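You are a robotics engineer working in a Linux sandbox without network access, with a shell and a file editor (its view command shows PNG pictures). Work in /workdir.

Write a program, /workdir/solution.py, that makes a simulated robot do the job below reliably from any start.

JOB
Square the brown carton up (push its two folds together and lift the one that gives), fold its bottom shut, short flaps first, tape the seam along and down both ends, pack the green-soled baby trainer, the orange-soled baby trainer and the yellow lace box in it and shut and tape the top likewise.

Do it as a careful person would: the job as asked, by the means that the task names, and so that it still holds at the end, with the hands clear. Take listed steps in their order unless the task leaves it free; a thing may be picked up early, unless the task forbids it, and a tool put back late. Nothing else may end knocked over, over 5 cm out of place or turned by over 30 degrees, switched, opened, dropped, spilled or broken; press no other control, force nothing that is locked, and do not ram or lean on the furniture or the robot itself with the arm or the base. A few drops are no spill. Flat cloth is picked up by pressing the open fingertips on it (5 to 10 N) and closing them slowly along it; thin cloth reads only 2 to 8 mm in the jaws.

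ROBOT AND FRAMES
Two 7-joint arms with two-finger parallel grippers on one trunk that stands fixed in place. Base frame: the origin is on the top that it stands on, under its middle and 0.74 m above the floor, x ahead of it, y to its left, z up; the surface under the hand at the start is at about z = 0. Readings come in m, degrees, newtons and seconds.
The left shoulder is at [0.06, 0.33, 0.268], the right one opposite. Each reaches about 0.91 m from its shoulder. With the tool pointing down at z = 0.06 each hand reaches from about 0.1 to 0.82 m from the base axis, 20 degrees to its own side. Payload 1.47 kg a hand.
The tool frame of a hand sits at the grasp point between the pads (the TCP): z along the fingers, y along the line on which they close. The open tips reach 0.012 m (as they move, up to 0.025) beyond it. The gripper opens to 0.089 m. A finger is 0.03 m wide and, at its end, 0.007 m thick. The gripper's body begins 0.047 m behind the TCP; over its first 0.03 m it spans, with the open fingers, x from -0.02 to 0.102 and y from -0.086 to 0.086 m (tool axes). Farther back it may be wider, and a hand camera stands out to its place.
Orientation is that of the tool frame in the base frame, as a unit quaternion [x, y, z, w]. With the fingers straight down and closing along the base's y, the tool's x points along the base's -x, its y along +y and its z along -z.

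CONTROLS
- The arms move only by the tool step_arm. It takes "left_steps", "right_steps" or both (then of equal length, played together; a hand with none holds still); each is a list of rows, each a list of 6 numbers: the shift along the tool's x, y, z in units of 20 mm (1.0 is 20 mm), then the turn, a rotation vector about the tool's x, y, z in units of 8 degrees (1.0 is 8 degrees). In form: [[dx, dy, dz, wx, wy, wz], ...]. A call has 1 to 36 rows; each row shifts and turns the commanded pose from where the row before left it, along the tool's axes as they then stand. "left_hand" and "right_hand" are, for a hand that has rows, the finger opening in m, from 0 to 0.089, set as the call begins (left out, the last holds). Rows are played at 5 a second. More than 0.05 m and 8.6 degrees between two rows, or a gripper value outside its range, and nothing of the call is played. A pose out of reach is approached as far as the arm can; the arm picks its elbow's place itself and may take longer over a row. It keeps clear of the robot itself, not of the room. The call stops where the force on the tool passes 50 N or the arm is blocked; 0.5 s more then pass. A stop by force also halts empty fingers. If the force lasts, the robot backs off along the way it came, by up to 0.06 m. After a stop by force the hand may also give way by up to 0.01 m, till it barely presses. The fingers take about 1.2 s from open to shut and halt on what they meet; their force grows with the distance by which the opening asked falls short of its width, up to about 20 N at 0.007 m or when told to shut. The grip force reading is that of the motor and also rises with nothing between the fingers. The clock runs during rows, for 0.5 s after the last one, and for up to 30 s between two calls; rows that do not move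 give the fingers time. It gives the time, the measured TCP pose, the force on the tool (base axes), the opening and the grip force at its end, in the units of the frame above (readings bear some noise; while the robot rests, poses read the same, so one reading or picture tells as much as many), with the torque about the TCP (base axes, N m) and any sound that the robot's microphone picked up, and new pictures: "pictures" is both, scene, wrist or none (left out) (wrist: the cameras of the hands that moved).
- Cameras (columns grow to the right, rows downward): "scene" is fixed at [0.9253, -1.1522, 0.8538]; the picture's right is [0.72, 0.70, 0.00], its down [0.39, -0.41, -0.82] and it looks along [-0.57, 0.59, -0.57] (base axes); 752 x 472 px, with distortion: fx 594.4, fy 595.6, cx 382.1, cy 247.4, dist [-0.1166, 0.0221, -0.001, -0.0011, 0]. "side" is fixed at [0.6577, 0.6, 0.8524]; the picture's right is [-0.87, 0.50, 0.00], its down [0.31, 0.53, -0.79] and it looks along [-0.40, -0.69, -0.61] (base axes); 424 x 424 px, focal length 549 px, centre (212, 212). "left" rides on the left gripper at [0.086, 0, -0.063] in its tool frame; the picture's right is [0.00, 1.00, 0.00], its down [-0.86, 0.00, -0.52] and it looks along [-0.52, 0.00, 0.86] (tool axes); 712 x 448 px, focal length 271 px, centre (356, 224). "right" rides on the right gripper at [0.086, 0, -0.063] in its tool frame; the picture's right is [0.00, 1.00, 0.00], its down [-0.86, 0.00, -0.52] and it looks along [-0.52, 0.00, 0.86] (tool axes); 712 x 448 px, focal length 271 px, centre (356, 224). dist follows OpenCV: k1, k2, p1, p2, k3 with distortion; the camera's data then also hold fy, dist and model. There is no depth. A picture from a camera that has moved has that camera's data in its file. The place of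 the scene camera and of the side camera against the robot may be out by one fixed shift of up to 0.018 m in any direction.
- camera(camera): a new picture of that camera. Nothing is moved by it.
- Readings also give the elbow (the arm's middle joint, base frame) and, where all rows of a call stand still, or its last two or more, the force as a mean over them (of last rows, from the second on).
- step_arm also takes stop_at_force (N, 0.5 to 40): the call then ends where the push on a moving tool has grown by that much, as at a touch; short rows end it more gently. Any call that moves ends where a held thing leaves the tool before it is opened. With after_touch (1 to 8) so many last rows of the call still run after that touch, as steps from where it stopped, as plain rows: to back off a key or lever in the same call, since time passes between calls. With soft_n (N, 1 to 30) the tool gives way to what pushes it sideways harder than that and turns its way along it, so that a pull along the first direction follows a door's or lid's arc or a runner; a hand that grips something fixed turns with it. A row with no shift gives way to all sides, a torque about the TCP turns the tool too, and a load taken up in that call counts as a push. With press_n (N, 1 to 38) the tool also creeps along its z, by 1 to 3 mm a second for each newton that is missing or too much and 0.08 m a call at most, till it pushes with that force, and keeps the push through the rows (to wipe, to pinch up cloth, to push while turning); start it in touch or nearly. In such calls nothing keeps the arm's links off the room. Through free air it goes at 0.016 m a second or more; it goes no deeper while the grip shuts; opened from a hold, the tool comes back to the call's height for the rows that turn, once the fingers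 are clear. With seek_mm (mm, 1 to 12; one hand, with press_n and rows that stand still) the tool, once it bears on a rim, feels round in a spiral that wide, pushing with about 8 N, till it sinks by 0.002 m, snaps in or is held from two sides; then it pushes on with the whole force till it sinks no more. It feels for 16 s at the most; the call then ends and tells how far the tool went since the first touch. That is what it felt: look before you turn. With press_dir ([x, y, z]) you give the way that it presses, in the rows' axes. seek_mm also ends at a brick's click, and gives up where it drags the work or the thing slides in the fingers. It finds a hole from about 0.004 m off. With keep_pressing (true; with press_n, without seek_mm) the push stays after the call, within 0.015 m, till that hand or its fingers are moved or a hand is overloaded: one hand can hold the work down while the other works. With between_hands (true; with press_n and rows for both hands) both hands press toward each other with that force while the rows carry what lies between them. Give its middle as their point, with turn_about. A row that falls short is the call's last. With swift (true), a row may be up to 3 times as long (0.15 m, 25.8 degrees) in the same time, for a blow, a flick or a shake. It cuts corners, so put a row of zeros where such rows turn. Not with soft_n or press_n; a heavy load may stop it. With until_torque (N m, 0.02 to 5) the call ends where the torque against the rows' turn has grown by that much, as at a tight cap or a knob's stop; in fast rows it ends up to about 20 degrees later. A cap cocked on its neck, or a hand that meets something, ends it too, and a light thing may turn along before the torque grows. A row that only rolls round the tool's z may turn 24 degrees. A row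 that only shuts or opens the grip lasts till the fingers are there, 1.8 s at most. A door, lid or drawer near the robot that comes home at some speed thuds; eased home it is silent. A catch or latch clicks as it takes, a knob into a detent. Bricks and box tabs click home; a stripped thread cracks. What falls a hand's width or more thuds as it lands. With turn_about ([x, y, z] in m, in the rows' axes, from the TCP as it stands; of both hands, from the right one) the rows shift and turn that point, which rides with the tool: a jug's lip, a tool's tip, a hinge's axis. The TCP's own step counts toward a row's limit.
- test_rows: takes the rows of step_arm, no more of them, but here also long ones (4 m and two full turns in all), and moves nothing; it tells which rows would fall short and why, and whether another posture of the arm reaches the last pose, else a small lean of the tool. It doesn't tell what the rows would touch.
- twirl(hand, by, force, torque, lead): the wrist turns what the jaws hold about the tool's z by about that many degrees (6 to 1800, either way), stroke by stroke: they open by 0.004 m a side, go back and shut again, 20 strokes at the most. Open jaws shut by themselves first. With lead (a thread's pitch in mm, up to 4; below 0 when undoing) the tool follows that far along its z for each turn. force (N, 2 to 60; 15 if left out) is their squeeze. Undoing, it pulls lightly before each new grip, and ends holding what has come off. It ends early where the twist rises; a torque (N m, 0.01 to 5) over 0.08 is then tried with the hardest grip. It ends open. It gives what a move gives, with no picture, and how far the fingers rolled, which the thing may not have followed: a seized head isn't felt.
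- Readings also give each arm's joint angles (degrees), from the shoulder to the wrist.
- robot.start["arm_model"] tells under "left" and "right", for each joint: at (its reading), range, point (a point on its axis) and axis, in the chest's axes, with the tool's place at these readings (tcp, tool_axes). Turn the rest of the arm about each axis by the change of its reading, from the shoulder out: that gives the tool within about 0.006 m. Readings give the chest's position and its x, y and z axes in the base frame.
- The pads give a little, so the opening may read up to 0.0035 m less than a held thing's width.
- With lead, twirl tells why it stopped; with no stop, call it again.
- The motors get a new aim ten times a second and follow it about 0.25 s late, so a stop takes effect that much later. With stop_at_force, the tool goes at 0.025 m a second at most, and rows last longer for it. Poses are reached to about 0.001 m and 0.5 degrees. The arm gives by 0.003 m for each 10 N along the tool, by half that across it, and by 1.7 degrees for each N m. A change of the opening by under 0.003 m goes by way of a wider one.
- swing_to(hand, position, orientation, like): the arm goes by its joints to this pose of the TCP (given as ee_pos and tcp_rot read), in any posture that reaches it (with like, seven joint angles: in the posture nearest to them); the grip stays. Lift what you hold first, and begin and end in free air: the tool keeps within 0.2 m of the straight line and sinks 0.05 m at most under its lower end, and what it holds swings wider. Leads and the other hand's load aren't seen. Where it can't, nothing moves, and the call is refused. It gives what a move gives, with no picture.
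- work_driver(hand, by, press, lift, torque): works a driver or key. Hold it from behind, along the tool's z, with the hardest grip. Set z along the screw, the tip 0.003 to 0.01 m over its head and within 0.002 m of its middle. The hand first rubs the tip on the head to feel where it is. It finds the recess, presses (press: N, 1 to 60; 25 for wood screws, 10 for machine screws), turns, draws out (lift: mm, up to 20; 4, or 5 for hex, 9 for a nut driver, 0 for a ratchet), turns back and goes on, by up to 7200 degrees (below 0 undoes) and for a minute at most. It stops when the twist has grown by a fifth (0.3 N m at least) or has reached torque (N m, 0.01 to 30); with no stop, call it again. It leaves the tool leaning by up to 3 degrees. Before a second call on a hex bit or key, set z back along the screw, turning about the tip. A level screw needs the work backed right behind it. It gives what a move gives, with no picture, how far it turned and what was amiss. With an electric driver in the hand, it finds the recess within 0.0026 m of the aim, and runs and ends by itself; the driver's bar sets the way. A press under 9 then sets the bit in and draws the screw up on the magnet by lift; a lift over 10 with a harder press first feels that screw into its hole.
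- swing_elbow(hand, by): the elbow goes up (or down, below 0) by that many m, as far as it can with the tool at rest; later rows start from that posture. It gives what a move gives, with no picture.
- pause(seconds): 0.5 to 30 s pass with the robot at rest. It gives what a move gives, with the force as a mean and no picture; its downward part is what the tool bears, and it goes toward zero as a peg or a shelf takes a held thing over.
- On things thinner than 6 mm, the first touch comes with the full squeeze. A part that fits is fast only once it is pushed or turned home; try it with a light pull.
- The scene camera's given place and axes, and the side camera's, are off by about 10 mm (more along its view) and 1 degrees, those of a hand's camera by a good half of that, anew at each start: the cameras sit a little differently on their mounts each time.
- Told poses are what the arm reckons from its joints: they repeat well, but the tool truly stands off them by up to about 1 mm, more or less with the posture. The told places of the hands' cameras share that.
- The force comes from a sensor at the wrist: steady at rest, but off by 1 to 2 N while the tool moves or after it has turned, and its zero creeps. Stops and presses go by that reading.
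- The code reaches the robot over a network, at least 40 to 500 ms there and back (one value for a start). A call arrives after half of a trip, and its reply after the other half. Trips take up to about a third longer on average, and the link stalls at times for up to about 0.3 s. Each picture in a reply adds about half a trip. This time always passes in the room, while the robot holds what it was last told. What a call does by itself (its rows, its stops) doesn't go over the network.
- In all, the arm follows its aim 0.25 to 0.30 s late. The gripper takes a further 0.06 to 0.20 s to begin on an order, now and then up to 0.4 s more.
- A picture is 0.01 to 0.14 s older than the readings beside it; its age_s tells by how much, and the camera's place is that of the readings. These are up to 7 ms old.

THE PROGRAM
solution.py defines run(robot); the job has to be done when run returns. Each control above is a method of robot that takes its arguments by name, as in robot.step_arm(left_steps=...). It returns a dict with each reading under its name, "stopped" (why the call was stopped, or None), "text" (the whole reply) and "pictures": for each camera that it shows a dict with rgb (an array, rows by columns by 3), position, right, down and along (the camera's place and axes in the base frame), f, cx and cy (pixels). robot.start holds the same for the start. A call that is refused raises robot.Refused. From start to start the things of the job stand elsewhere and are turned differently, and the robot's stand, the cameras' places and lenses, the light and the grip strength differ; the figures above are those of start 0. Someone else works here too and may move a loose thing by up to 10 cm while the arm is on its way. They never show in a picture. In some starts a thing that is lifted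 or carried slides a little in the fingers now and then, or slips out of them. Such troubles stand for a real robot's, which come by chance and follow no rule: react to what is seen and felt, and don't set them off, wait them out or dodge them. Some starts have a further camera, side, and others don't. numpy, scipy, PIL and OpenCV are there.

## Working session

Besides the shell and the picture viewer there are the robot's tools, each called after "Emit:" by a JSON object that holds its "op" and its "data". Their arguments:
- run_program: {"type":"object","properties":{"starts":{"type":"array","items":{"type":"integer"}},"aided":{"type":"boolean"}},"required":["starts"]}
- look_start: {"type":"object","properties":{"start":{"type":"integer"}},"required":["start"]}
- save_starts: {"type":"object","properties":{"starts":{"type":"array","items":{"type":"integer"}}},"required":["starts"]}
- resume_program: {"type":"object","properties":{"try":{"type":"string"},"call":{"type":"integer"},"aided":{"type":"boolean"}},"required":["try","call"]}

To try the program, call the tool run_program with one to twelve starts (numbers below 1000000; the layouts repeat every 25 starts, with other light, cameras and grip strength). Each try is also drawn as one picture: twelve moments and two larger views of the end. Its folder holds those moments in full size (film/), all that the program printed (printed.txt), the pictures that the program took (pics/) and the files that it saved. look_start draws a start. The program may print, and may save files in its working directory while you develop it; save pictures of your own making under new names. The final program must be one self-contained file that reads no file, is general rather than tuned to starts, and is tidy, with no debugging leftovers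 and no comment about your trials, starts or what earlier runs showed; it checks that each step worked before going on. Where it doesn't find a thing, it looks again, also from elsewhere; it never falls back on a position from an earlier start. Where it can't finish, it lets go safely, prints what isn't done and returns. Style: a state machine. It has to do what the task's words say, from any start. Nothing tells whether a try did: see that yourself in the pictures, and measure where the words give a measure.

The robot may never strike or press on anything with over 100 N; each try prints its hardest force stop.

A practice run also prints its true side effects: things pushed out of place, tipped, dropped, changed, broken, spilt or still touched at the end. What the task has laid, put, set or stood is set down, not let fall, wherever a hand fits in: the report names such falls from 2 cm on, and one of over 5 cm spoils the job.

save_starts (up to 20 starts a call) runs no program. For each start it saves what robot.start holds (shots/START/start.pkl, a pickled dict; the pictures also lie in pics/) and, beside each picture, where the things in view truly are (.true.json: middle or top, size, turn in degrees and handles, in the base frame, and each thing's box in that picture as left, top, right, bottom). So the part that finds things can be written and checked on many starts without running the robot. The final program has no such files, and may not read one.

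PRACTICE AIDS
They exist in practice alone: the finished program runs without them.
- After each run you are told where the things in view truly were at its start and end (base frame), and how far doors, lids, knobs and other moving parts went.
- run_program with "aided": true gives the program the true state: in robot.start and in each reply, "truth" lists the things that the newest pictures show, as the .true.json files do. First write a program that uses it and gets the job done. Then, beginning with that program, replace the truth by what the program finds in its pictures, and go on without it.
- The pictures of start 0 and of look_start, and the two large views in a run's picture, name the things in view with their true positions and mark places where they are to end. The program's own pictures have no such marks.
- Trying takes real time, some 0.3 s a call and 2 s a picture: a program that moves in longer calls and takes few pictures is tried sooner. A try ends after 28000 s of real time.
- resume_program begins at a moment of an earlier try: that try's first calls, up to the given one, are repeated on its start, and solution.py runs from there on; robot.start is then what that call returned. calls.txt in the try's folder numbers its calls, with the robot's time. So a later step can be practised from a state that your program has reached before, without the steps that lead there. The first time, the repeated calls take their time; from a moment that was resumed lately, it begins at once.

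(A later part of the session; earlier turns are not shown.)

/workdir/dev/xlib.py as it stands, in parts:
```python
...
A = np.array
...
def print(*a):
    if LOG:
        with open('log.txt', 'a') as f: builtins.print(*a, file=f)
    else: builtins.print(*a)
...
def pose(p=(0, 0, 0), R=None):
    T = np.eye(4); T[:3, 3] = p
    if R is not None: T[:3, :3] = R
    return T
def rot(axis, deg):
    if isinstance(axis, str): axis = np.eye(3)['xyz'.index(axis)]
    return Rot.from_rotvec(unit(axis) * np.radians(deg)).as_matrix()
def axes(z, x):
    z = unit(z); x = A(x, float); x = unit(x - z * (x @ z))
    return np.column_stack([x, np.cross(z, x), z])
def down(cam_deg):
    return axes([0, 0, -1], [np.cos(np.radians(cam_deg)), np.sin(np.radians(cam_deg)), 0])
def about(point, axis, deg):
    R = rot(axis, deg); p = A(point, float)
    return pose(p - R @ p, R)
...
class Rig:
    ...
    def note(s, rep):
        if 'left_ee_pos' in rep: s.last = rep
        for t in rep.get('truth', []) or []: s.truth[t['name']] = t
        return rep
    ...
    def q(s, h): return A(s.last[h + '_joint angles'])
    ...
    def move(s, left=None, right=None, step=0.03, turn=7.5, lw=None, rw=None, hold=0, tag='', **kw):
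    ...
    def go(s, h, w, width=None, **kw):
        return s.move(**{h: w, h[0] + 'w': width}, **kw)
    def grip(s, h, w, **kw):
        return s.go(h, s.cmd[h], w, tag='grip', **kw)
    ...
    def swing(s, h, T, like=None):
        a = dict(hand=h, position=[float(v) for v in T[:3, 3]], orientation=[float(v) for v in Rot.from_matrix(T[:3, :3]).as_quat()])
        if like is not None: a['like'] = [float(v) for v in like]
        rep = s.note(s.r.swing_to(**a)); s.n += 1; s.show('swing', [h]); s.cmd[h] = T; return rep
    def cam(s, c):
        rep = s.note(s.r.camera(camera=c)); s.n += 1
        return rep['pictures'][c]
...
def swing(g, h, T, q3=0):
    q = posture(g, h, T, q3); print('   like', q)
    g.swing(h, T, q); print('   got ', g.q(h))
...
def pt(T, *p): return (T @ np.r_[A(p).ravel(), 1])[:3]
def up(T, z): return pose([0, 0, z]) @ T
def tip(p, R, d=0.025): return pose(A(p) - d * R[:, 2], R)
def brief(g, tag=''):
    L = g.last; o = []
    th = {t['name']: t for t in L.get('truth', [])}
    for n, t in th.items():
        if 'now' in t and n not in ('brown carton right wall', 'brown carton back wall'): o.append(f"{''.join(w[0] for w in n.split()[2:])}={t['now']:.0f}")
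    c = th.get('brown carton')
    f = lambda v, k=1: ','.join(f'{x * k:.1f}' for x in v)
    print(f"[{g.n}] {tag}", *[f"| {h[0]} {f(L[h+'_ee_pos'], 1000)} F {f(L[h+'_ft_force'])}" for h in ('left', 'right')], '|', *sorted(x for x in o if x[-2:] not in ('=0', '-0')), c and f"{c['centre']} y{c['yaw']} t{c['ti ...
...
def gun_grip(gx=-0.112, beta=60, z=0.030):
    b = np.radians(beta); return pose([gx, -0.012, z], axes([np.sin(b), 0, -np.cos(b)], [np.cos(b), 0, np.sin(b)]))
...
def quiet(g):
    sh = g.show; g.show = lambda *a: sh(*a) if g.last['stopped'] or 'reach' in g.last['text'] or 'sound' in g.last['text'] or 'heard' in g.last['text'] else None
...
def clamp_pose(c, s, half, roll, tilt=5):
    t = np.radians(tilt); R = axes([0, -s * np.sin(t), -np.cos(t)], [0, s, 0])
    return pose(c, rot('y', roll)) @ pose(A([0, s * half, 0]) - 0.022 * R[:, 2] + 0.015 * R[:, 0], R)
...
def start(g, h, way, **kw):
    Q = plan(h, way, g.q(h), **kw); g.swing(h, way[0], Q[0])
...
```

```bash
cd /workdir && ./last 0.9 4 side
```

```text
runs/022_start9
   l [  -5  -27   42  140 -141  -43  -80] [  -7   23   26  122 -158  -60  -80] own 0.069 room 0.037 lim 17 jump 6 cost 3.3
   r [ 88 -73 -35 160 137 -67 -14] [130 -68 -88 127 145 -68 -20] own 0.057 room -0.007 lim 13 jump 9 cost 9.8
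[8]  t=259.3 | l p=[0.2495 0.0324 0.1466] F=[-0.3, 1.2, 0.4] M=[-0.02, 0.0, -0.02] w=0.0201 g=0.8 | r p=[ 0.2501 -0.2402  0.1465] F=[0.2, -1.0, 0.4] M=[-0.05, -0.04, -0.06] w=0.0204 g=0.7 STOP:stopped in row 9 (left hand): the for
[8] touch | l 249.5,32.4,146.6 F -0.3,1.2,0.4 | r 250.1,-240.2,146.5 F 0.2,-1.0,0.4 | bbf=-1 ftf=1 lw=92 rbf=1 [0.248, -0.109, 0.002] y-91.0 t0 STOP
0.11468016753504665
[9] squeeze | l 249.9,32.4,146.5 F -1.0,9.3,0.7 | r 249.5,-239.0,146.6 F 0.3,-9.0,0.7 | bbf=-1 ftf=1 lw=93 rbf=1 [0.248, -0.109, 0.002] y-91.0 t0 
[10] [  2.    -13.      0.33    0.008  -0.02 ] | l 215.2,115.4,158.1 F -0.7,8.3,-0.9 | r 214.9,-156.5,157.7 F 0.2,-8.8,-0.4 | bbf=-1 ftf=1 lw=93 rbf=1 [0.21, -0.027, 0.013] y-91.0 t1 
[11] [30.    15.     0.3    0.008 -0.02 ] | l 270.6,116.0,193.8 F -0.9,8.4,-0.6 | r 270.1,-155.8,193.6 F 0.3,-9.1,-1.0 | bbf=-1 ftf=1 lw=93 rbf=1 [0.2, -0.026, 0.067] y-91.0 t28 
[12] [65.    50.     0.18   0.008 -0.02 ] | l 263.4,116.3,177.2 F 0.0,9.0,-0.5 | r 262.6,-155.4,176.8 F 0.2,-10.0,-0.9 | bbf=-1 ftf=1 lw=93 rbf=1 [0.135, -0.026, 0.109] y-91.0 t61 
[13] [67.   50.    0.18  0.   -0.02] | l 269.1,115.8,168.2 F 0.6,11.2,3.7 | r 267.7,-155.6,167.3 F -0.3,-10.9,-0.8 | bbf=-1 ftf=6 lw=94 rbf=1 [0.137, -0.027, 0.108] y-91.0 t65 
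[14] [90.   30.    0.14  0.   -0.02] | l 281.0,116.2,129.2 F 1.1,10.2,3.4 | r 278.8,-155.1,130.0 F -1.1,-9.6,5.8 | bbf=-1 ftf=3 lw=95 rbf=1 [0.144, -0.021, 0.121] y-94.0 t90 
[  -2.6   23.8   24.9  120.2 -157.2  -60.1  -77.5] [133.9 -67.3 -88.1 125.4 145.3 -67.3 -17.9]
[16] free | l 279.5,136.2,128.0 F -0.6,0.0,-0.1 | r 278.9,-175.8,128.4 F -0.4,-0.5,-0.2 | bbf=-1 ftf=2 lw=94 rbf=1 [0.144, -0.021, 0.122] y-94.0 t90 
```

View /workdir/tmp/m.png

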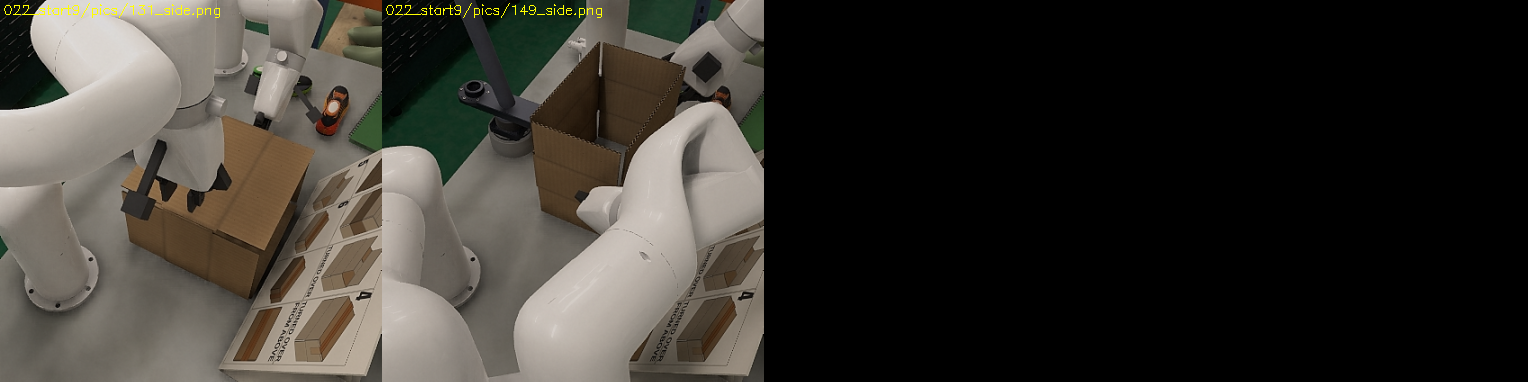

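```bash
cd /workdir && tail -1 runs/022_start9/calls.txt
cat > dev/e13.py <<'EOF'
def run(robot):
    g = Rig(robot); quiet(g); g.cam('side')
    C = pose([0.221, -0.0205, 0.164], rot('z', -3.6))
    def S(s, a, r=0.055, off=0.004):
        a = np.radians(a); p = A([0, s * (0.11 - r * np.sin(a) + off * np.cos(a)), r * np.cos(a) + off * np.sin(a)])
        return clamp_pose(pt(C, p), s, 0, 8, 12)
    both = lambda f: dict(left=f(1), right=f(-1))
    g.move(**both(lambda s: up(g.cmd['left' if s > 0 else 'right'], 0.15)))
    for h, s in (('left', 1), ('right', -1)): start(g, h, [S(s, 0, 0.12, 0.015), S(s, 0, 0.055, 0.015), S(s, 50), S(s, 130)])
    g.move(**both(lambda s: S(s, 0, 0.055, 0.015)))
    a0 = 0
    for top in (30, 60, 90, 105, 130):
        g.move(**both(lambda s: [S(s, a) for a in np.arange(a0, top + 1, 5)]), hold=3); brief(g, top)
        g.move(**both(lambda s: [S(s, a) for a in np.arange(top, max(top - 81, -6), -5)]), hold=3); brief(g, 'released'); a0 = max(top - 80, -5); g.cam('side')
    g.note(robot.pause(seconds=20)); brief(g, 'later')
EOF
./mk e13
```

```text
111 278.9 s camera
```

Emit:
{"op": "resume_program", "data": {"try": "022_start9", "call": 111, "aided": true}}

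```text
start 9: the program ran to its end; ended at 355 s after 21 calls; force stops 0; side effects: none; picture: runs/023_start9/film.png
truly, at the start (base frame, m): brown carton middle [0.239, -0.058, 0.002], turned -88.0 degrees; green-soled baby trainer middle [0.224, 0.294, 0.029], turned -66.0 degrees; brown carton inside top [0.199, -0.059, 0.079], turned -88.0 degrees; orange-soled baby trainer middle [0.247, 0.154, 0.029], turned 67.0 degrees; yellow lace box middle [0.06, 0.138, 0.013], turned -124.0 degrees; leaflet middle [0.474, -0.144, 0.133], turned -93.0 degrees; notebook middle [0.501, 0.295, 0.007], turned -10.0 degrees; brown carton back top flap middle [0.327, -0.206, 0.011], turned to 0.0 degrees (shut 90.0, open 0.0); brown carton front top flap middle [0.322, -0.056, 0.002], turned to 0.0 degrees (shut 90.0, open 0.0); brown carton left top flap middle [0.318, -0.021, 0.008], turned to 0.0 degrees (shut 90.0, open 0.0); brown carton right top flap middle [0.324, -0.241, 0.004], turned to -0.0 degrees (shut 90.0, open 0.0); brown carton back wall middle [0.243, -0.208, 0.011], turned to 178.0 degrees (shut 90.0, open 0.0); brown carton left wall middle [0.238, -0.023, 0.008], turned to 2.0 degrees (shut 90.0, open 0.0); brown carton right wall middle [0.244, -0.243, 0.004], turned to 2.0 degrees (shut 90.0, open 0.0); brown carton back bottom flap middle [0.159, -0.21, 0.011], turned to 0.0 degrees (shut 90.0, open 0.0); brown carton front bottom flap middle [0.155, -0.061, 0.002], turned to 0.0 degrees (shut 90.0, open 0.0)
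truly, at the end (base frame, m): brown carton middle [0.146, -0.016, 0.122], turned -93.0 degrees; green-soled baby trainer middle [0.224, 0.294, 0.029], turned -66.0 degrees; brown carton inside top [0.222, -0.02, 0.161], turned -93.0 degrees; orange-soled baby trainer middle [0.359, 0.269, 0.029], turned 1.0 degrees; brown carton left bottom flap middle [0.226, 0.053, 0.166], turned to 86.3 degrees (shut 90.0, open 0.0); brown carton right bottom flap middle [0.219, -0.095, 0.166], turned to 86.2 degrees (shut 90.0, open 0.0); brown carton left wall middle [0.229, 0.091, 0.122], turned to 89.4 degrees (shut 90.0, open 0.0); brown carton right wall middle [0.217, -0.133, 0.122], turned to 89.4 degrees (shut 90.0, open 0.0); brown carton back bottom flap middle [0.3, -0.026, 0.205], turned to -1.0 degrees (shut 90.0, open 0.0); brown carton front bottom flap middle [0.146, -0.016, 0.205], turned to 0.1 degrees (shut 90.0, open 0.0); brown carton back wall middle [0.299, -0.026, 0.122], turned to 90.6 degrees (shut 90.0, open 0.0); brown carton left top flap middle [0.229, 0.091, 0.042], turned to 0.0 degrees (shut 90.0, open 0.0); brown carton right top flap middle [0.216, -0.133, 0.042], turned to -0.0 degrees (shut 90.0, open 0.0); brown carton back top flap middle [0.299, -0.026, 0.038], turned to 0.6 degrees (shut 90.0, open 0.0); brown carton front top flap middle [0.147, -0.016, 0.038], turned to 1.0 degrees (shut 90.0, open 0.0); leaflet middle [0.474, -0.144, 0.133], turned -93.0 degrees
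truly, parts that move: brown carton back top flap turns from 90 (shut) to 0 (open) degrees: 0 at the start, -2.9 to 1.1 on the way, 0.6 at the end; brown carton front top flap turns from 90 (shut) to 0 (open) degrees: 0 at the start, 0 to 5.7 on the way, 1 at the end; brown carton left top flap turns from 90 (shut) to 0 (open) degrees: 0 at the start, 0 to 0 on the way, 0 at the end; brown carton right top flap turns from 90 (shut) to 0 (open) degrees: -0 at the start, -0 to -0 on the way, -0 at the end; brown carton back wall turns from 90 (shut) to 0 (open) degrees: 178 at the start, 85.3 to 178 on the way, 90.6 at the end; brown carton left wall turns from 90 (shut) to 0 (open) degrees: 2 at the start, 2 to 94.7 on the way, 89.4 at the end; brown carton right wall turns from 90 (shut) to 0 (open) degrees: 2 at the start, 2 to 94.7 on the way, 89.4 at the end; brown carton back bottom flap turns from 90 (shut) to 0 (open) degrees: 0 at the start, -1.1 to 0 on the way, -1 at the end
```

```bash
cd /workdir && P=4 ./last 0.9 4 side
```

```text
runs/023_start9
   l [  20  -14   13  121 -162  -74  -62] [  24    2   20  130 -161  -47  -58] own 0.084 room 0.096 lim 13 jump 3 cost 2.1
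   r [117 -46 -46 128 159 -78  -8] [133 -35 -71 138 153 -50  -8] own 0.080 room 0.137 lim 16 jump 4 cost 1.5
[6] 30 | l 229.0,86.5,231.1 F 0.0,5.3,-0.5 | r 218.4,-127.2,231.5 F -0.8,-6.0,-0.3 | bbf=-1 ftf=1 lbf=32 lw=91 rbf=30 [0.145, -0.017, 0.122] y-93.0 t90 
[7] released | l 231.1,117.6,236.7 F -0.2,-0.2,-0.1 | r 215.7,-158.5,236.8 F -0.2,0.5,-0.1 | bbf=-1 ftf=1 lbf=13 lw=91 rbf=12 [0.145, -0.016, 0.122] y-93.0 t90 
[9] 60 | l 227.9,64.1,214.1 F 0.8,3.6,2.0 | r 219.3,-104.6,214.0 F -1.3,-3.9,1.9 | bbf=-1 btf=1 ftf=1 lbf=62 lw=90 rbf=61 [0.145, -0.016, 0.121] y-93.0 t90 
[10] released | l 230.4,117.5,236.6 F -0.3,-0.3,-0.3 | r 216.0,-158.1,236.8 F -0.3,0.4,-0.3 | bbf=-1 btf=1 ftf=1 lbf=31 lw=90 rbf=30 [0.145, -0.016, 0.122] y-93.0 t90 
[12] 90 | l 228.1,53.3,188.3 F 1.0,2.5,5.5 | r 220.3,-94.6,188.4 F 0.7,-2.0,5.5 | bbf=-1 btf=-3 ftf=4 lbf=96 lw=90 rbf=95 [0.14, -0.015, 0.121] y-93.0 t90 
[13] released | l 229.5,102.5,237.3 F 0.0,-0.4,-0.1 | r 216.7,-144.0,237.0 F -0.5,0.2,-0.3 | bbf=-1 ftf=1 lbf=50 lw=90 rbf=50 [0.145, -0.015, 0.122] y-93.0 t90 
[15] 105 | l 227.7,53.7,173.8 F 1.0,-0.3,5.4 | r 220.7,-94.9,174.0 F -0.6,0.6,5.3 | bbf=-1 btf=-2 ftf=3 lbf=123 lw=90 rbf=123 [0.142, -0.015, 0.121] y-93.0 t90 
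[16] released | l 229.0,89.8,234.1 F 0.0,0.0,-0.3 | r 217.6,-130.2,233.4 F -1.0,0.1,0.0 | bbf=-1 btf=1 ftf=1 lbf=66 lw=90 rbf=66 [0.145, -0.015, 0.122] y-93.0 t90 
[18] 130 | l 227.3,62.9,150.5 F -0.5,-2.4,3.1 | r 218.8,-103.5,150.7 F -1.0,2.8,2.4 | bbf=-1 btf=1 ftf=1 lbf=157 lw=90 rbf=158 [0.145, -0.015, 0.121] y-93.0 t90 
[19] released | l 227.9,69.0,220.4 F -0.1,-0.4,-0.2 | r 219.0,-109.9,220.6 F -1.0,0.1,0.0 | bbf=-1 btf=1 ftf=1 lbf=86 lw=89 rbf=86 [0.146, -0.016, 0.122] y-93.0 t90 
[20] later | l 227.9,69.0,220.4 F 0.1,-0.3,-0.3 | r 219.0,-109.9,220.5 F -0.7,0.0,0.1 | bbf=-1 btf=1 ftf=1 lbf=86 lw=89 rbf=86 [0.146, -0.016, 0.122] y-93.0 t90 
```

View /workdir/tmp/m.png

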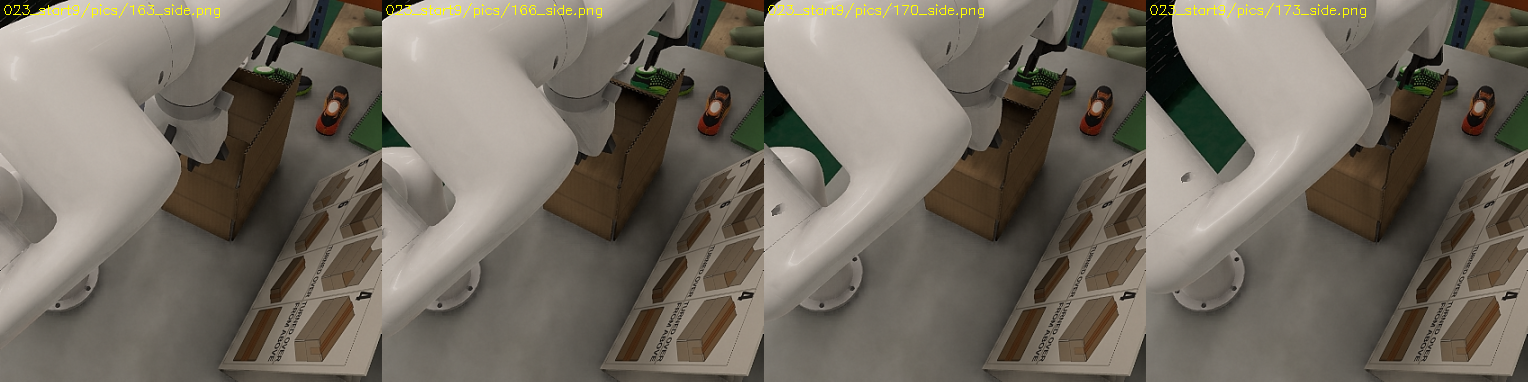

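```bash
cd /workdir && tail -2 runs/023_start9/calls.txt
cat > dev/e14.py <<'EOF'
def run(robot):
    g = Rig(robot); quiet(g); g.cam('side')
    C = pose([0.2225, -0.021, 0.168], rot('z', -3.3))
    def L(s, a, r=0.055, off=0.004):
        a = np.radians(a); p = A([s * (0.075 - r * np.sin(a) + off * np.cos(a)), s * 0.02, r * np.cos(a) + off * np.sin(a)])
        R = rot('y', s * 10) @ axes([0, -s * 0.45, -0.89], [0, s, 0])
        return C @ pose(p - 0.0245 * R[:, 2] - 0.013 * R[:, 0] + [s * 0.007, 0, 0], R)
    both = lambda f: dict(left=f(1), right=f(-1))
    g.move(**both(lambda s: pose([0, s * 0.05, 0.08]) @ g.cmd['left' if s > 0 else 'right']), lw=0, rw=0)
    for h, s in (('left', 1), ('right', -1)): start(g, h, [pose([0, s * .05, 0]) @ L(s, 0, 0.12, 0.015), L(s, 0, 0.055, 0.015), L(s, 50), L(s, 85)])
    g.move(**both(lambda s: [L(s, 0, 0.1, 0.018), L(s, 0, 0.055, 0.018)]))
    for a0 in (0, 30, 55):
        g.move(**both(lambda s: [L(s, a) for a in np.arange(a0, a0 + 31, 5)]), hold=1); brief(g, a0 + 30)
    g.cam('side')
    g.move(**both(lambda s: [L(s, a) for a in np.arange(80, 10, -10)] + [pose([0, s * .12, 0]) @ L(s, 0, 0.13)])); brief(g, 'released'); g.cam('side')
    G = pose([0.241, -0.545, 0], rot('z', 13)); H = gun_grip()
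    way = [up(G @ H, 0.15), G @ H] + [up(G @ about([0.151, 0, 0], 'y', a) @ H, 0.001) for a in range(5, 91, 5)]; way.append(up(way[-1], 0.1))
    g.grip('right', 0.05); swing(g, 'right', pose([0.3, -0.45, 0.35], down(0))); start(g, 'right', way); g.go('right', way[1], hold=1); g.grip('right', 0); g.go('right', way[2:]); print(g.q('right'))
    K = lambda z: C @ tip([0, 0.07, 0.004 + z + 0.005], axes([0, -0.35, -0.94], [0, 1, 0]), 0.012)
    g.grip('left', 0.089); start(g, 'left', [K(0.1), K(0)]); g.go('left', K(0.02), step=0.005); brief(g); g.go('left', K(0.0), step=0.003); brief(g); g.cam('side')
EOF
./mk e14
```

```text
131 333.6 s camera
132 354.5 s pause
```

Emit:
{"op": "resume_program", "data": {"try": "023_start9", "call": 131, "aided": true}}

```text
start 9: the program ran to its end; ended at 386 s after 22 calls; force stops 0; side effects: pk carton back bottom is still touched; pk carton front bottom is still touched; pk gun is still touched; picture: runs/024_start9/film.png
truly, at the start (base frame, m): brown carton middle [0.239, -0.058, 0.002], turned -88.0 degrees; green-soled baby trainer middle [0.224, 0.294, 0.029], turned -66.0 degrees; brown carton inside top [0.199, -0.059, 0.079], turned -88.0 degrees; orange-soled baby trainer middle [0.247, 0.154, 0.029], turned 67.0 degrees; yellow lace box middle [0.06, 0.138, 0.013], turned -124.0 degrees; leaflet middle [0.474, -0.144, 0.133], turned -93.0 degrees; notebook middle [0.501, 0.295, 0.007], turned -10.0 degrees; brown carton back top flap middle [0.327, -0.206, 0.011], turned to 0.0 degrees (shut 90.0, open 0.0); brown carton front top flap middle [0.322, -0.056, 0.002], turned to 0.0 degrees (shut 90.0, open 0.0); brown carton left top flap middle [0.318, -0.021, 0.008], turned to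 0.0 degrees (shut 90.0, open 0.0); brown carton right top flap middle [0.324, -0.241, 0.004], turned to -0.0 degrees (shut 90.0, open 0.0); brown carton back wall middle [0.243, -0.208, 0.011], turned to 178.0 degrees (shut 90.0, open 0.0); brown carton left wall middle [0.238, -0.023, 0.008], turned to 2.0 degrees (shut 90.0, open 0.0); brown carton right wall middle [0.244, -0.243, 0.004], turned to 2.0 degrees (shut 90.0, open 0.0); brown carton back bottom flap middle [0.159, -0.21, 0.011], turned to 0.0 degrees (shut 90.0, open 0.0); brown carton front bottom flap middle [0.155, -0.061, 0.002], turned to 0.0 degrees (shut 90.0, open 0.0)
truly, at the end (base frame, m): brown carton middle [0.144, -0.018, 0.122], turned -90.0 degrees; green-soled baby trainer middle [0.224, 0.294, 0.029], turned -66.0 degrees; brown carton inside top [0.221, -0.019, 0.161], turned -90.0 degrees; orange-soled baby trainer middle [0.359, 0.269, 0.029], turned 1.0 degrees; yellow lace box middle [0.06, 0.138, 0.013], turned -124.0 degrees; brown carton left bottom flap middle [0.221, 0.054, 0.164], turned to 89.0 degrees (shut 90.0, open 0.0); brown carton back bottom flap middle [0.262, -0.022, 0.181], turned to 69.1 degrees (shut 90.0, open 0.0); brown carton left wall middle [0.222, 0.092, 0.121], turned to 89.0 degrees (shut 90.0, open 0.0); brown carton front bottom flap middle [0.181, -0.019, 0.177], turned to 75.4 degrees (shut 90.0, open 0.0); brown carton back wall middle [0.298, -0.022, 0.122], turned to 91.0 degrees (shut 90.0, open 0.0); red tape gun middle [0.414, -0.5, 0.253], turned -148.0 degrees; brown carton right bottom flap middle [0.221, -0.094, 0.164], turned to 88.7 degrees (shut 90.0, open 0.0); brown carton left top flap middle [0.222, 0.091, 0.041], turned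 to 0.0 degrees (shut 90.0, open 0.0); brown carton back top flap middle [0.298, -0.022, 0.038], turned to 0.6 degrees (shut 90.0, open 0.0); brown carton front top flap middle [0.145, -0.019, 0.038], turned to 1.0 degrees (shut 90.0, open 0.0); brown carton right wall middle [0.22, -0.132, 0.122], turned to 89.0 degrees (shut 90.0, open 0.0)
truly, parts that move: brown carton back top flap turns from 90 (shut) to 0 (open) degrees: 0 at the start, -2.9 to 1.1 on the way, 0.6 at the end; brown carton front top flap turns from 90 (shut) to 0 (open) degrees: 0 at the start, 0 to 4.5 on the way, 1 at the end; brown carton left top flap turns from 90 (shut) to 0 (open) degrees: 0 at the start, 0 to 0 on the way, 0 at the end; brown carton right top flap turns from 90 (shut) to 0 (open) degrees: -0 at the start, -0 to -0 on the way, -0 at the end; brown carton back wall turns from 90 (shut) to 0 (open) degrees: 178 at the start, 85.6 to 178 on the way, 91 at the end; brown carton left wall turns from 90 (shut) to 0 (open) degrees: 2 at the start, 2 to 94.4 on the way, 89 at the end; brown carton right wall turns from 90 (shut) to 0 (open) degrees: 2 at the start, 2 to 94.4 on the way, 89 at the end; brown carton back bottom flap turns from 90 (shut) to 0 (open) degrees: 0 at the start, -1.1 to 78.7 on the way, 69.1 at the end
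```

```bash
cd /workdir && P=3 ./last 0.9 4 side
```

```text
runs/024_start9
   l [  49    6  -23  101 -148  -74  -74] [  55    5  -18  122 -142  -52  -77] own 0.085 room 0.082 lim 21 jump 4 cost 0.8
   r [128 -44 -17 139 145 -66  34] [124 -35 -35 148 133 -42  30] own 0.088 room 0.029 lim 29 jump 3 cost 0.6
[6] 30 | l 288.8,-4.1,245.2 F 6.2,0.6,0.3 | r 156.8,-36.9,245.0 F -6.8,-1.1,1.4 | bbf=24 btf=1 fbf=25 ftf=1 lbf=87 lw=88 rbf=87 [0.145, -0.018, 0.122] y-90.0 t90 
[7] 60 | l 266.9,-3.6,229.1 F 4.2,1.1,4.5 | r 179.4,-37.0,228.7 F -5.0,-0.7,4.6 | bbf=51 btf=1 fbf=52 ftf=1 lbf=88 lw=88 rbf=88 [0.146, -0.018, 0.121] y-90.0 t90 
[8] 85 | l 255.4,-3.7,206.9 F 0.1,0.6,5.6 | r 189.4,-37.2,207.2 F -0.6,-0.3,5.9 | bbf=79 btf=1 fbf=78 ftf=1 lbf=89 lw=88 rbf=89 [0.145, -0.018, 0.121] y-90.0 t90 
[10] released | l 313.6,113.9,325.6 F -0.2,-0.2,-0.7 | r 130.8,-155.3,325.4 F -0.8,0.5,0.1 | bbf=40 btf=1 fbf=40 ftf=1 lbf=88 lw=88 rbf=88 [0.145, -0.019, 0.122] y-90.0 t90 
   swing right [-27. -41.   1. 132.   0.  89. -27.] 0.14 0.154 off 0.0
   r [-29 -95 -86 152 -32  76 -74] [ 27  11 -50  86 -10 111 -39] own 0.090 room 0.021 lim 20 jump 6 cost 1.2
[ 21.1   9.8 -43.3  86.  -11.2 111.  -38.1]
   l [   6  -17   30  123 -151  -63  -68] [   8  -12   31  136 -148  -46  -75] own 0.103 room 0.116 lim 24 jump 4 cost 0.8
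[20]  | l 226.9,52.2,210.8 F -0.1,0.8,6.2 | r 420.8,-515.7,364.4 F -1.2,0.3,-4.2 | bbf=46 btf=1 fbf=56 ftf=1 lbf=88 lw=88 rbf=88 [0.145, -0.019, 0.121] y-90.0 t90 
[21]  | l 228.1,51.2,193.9 F 0.6,-2.5,12.2 | r 420.8,-515.7,364.4 F -0.8,0.6,-3.7 | bbf=69 btf=1 fbf=75 ftf=1 lbf=89 lw=89 rbf=89 [0.144, -0.018, 0.122] y-90.0 t90 
```

View /workdir/tmp/m.png

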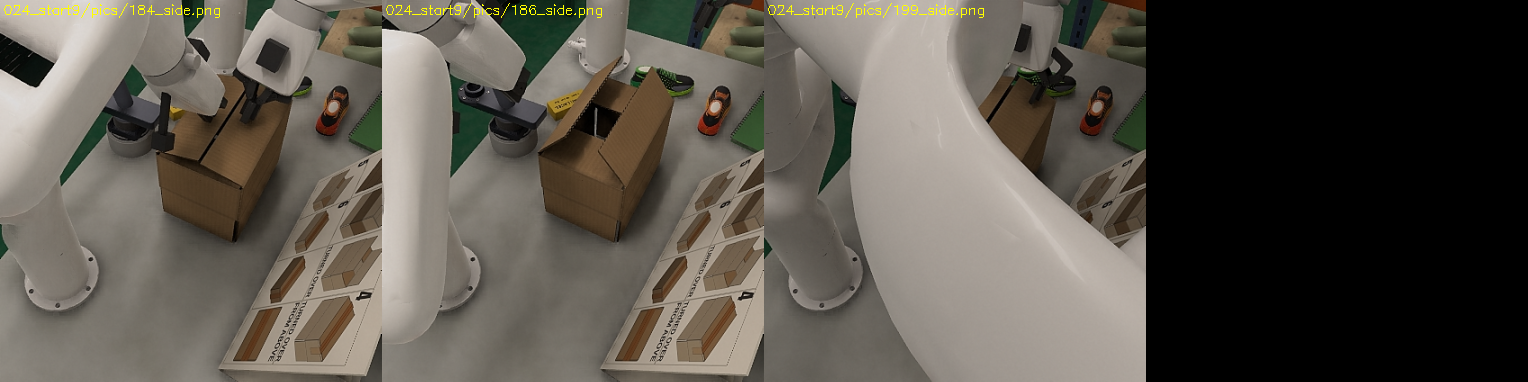

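```bash
cd /workdir && ls && wc -l dev/*.py && cat mk last
```

```text
__pycache__
dev
last
lay.py
mk
mont.py
pics
runs
shots
solution.py
start0
tmp
vt.py
   18 dev/e1.py
   18 dev/e10.py
    5 dev/e11.py
   16 dev/e12.py
   15 dev/e13.py
   20 dev/e14.py
   14 dev/e2.py
   25 dev/e3.py
   24 dev/e4.py
   24 dev/e5.py
   19 dev/e6.py
   17 dev/e7.py
   18 dev/e8.py
   16 dev/e9.py
  374 dev/xlib.py
  623 total
#!/bin/bash
cd /workdir; cat dev/xlib.py $(for a in "$@"; do echo dev/$a.py; done) > solution.py; python3 -m py_compile solution.py
#!/bin/bash
# usage: last [scale] [cols] [pattern]  : log of newest run and montage of its pictures
cd /workdir; d=$(ls -d runs/* | tail -1); echo $d; cut -c1-${W:-230} $d/log.txt | tail -${N:-60}
python3 mont.py tmp/m.png ${2:-3} ${1:-0.7} $(ls $d/pics/*${3}.png | grep -v /000_ | tail -${P:-12})
```

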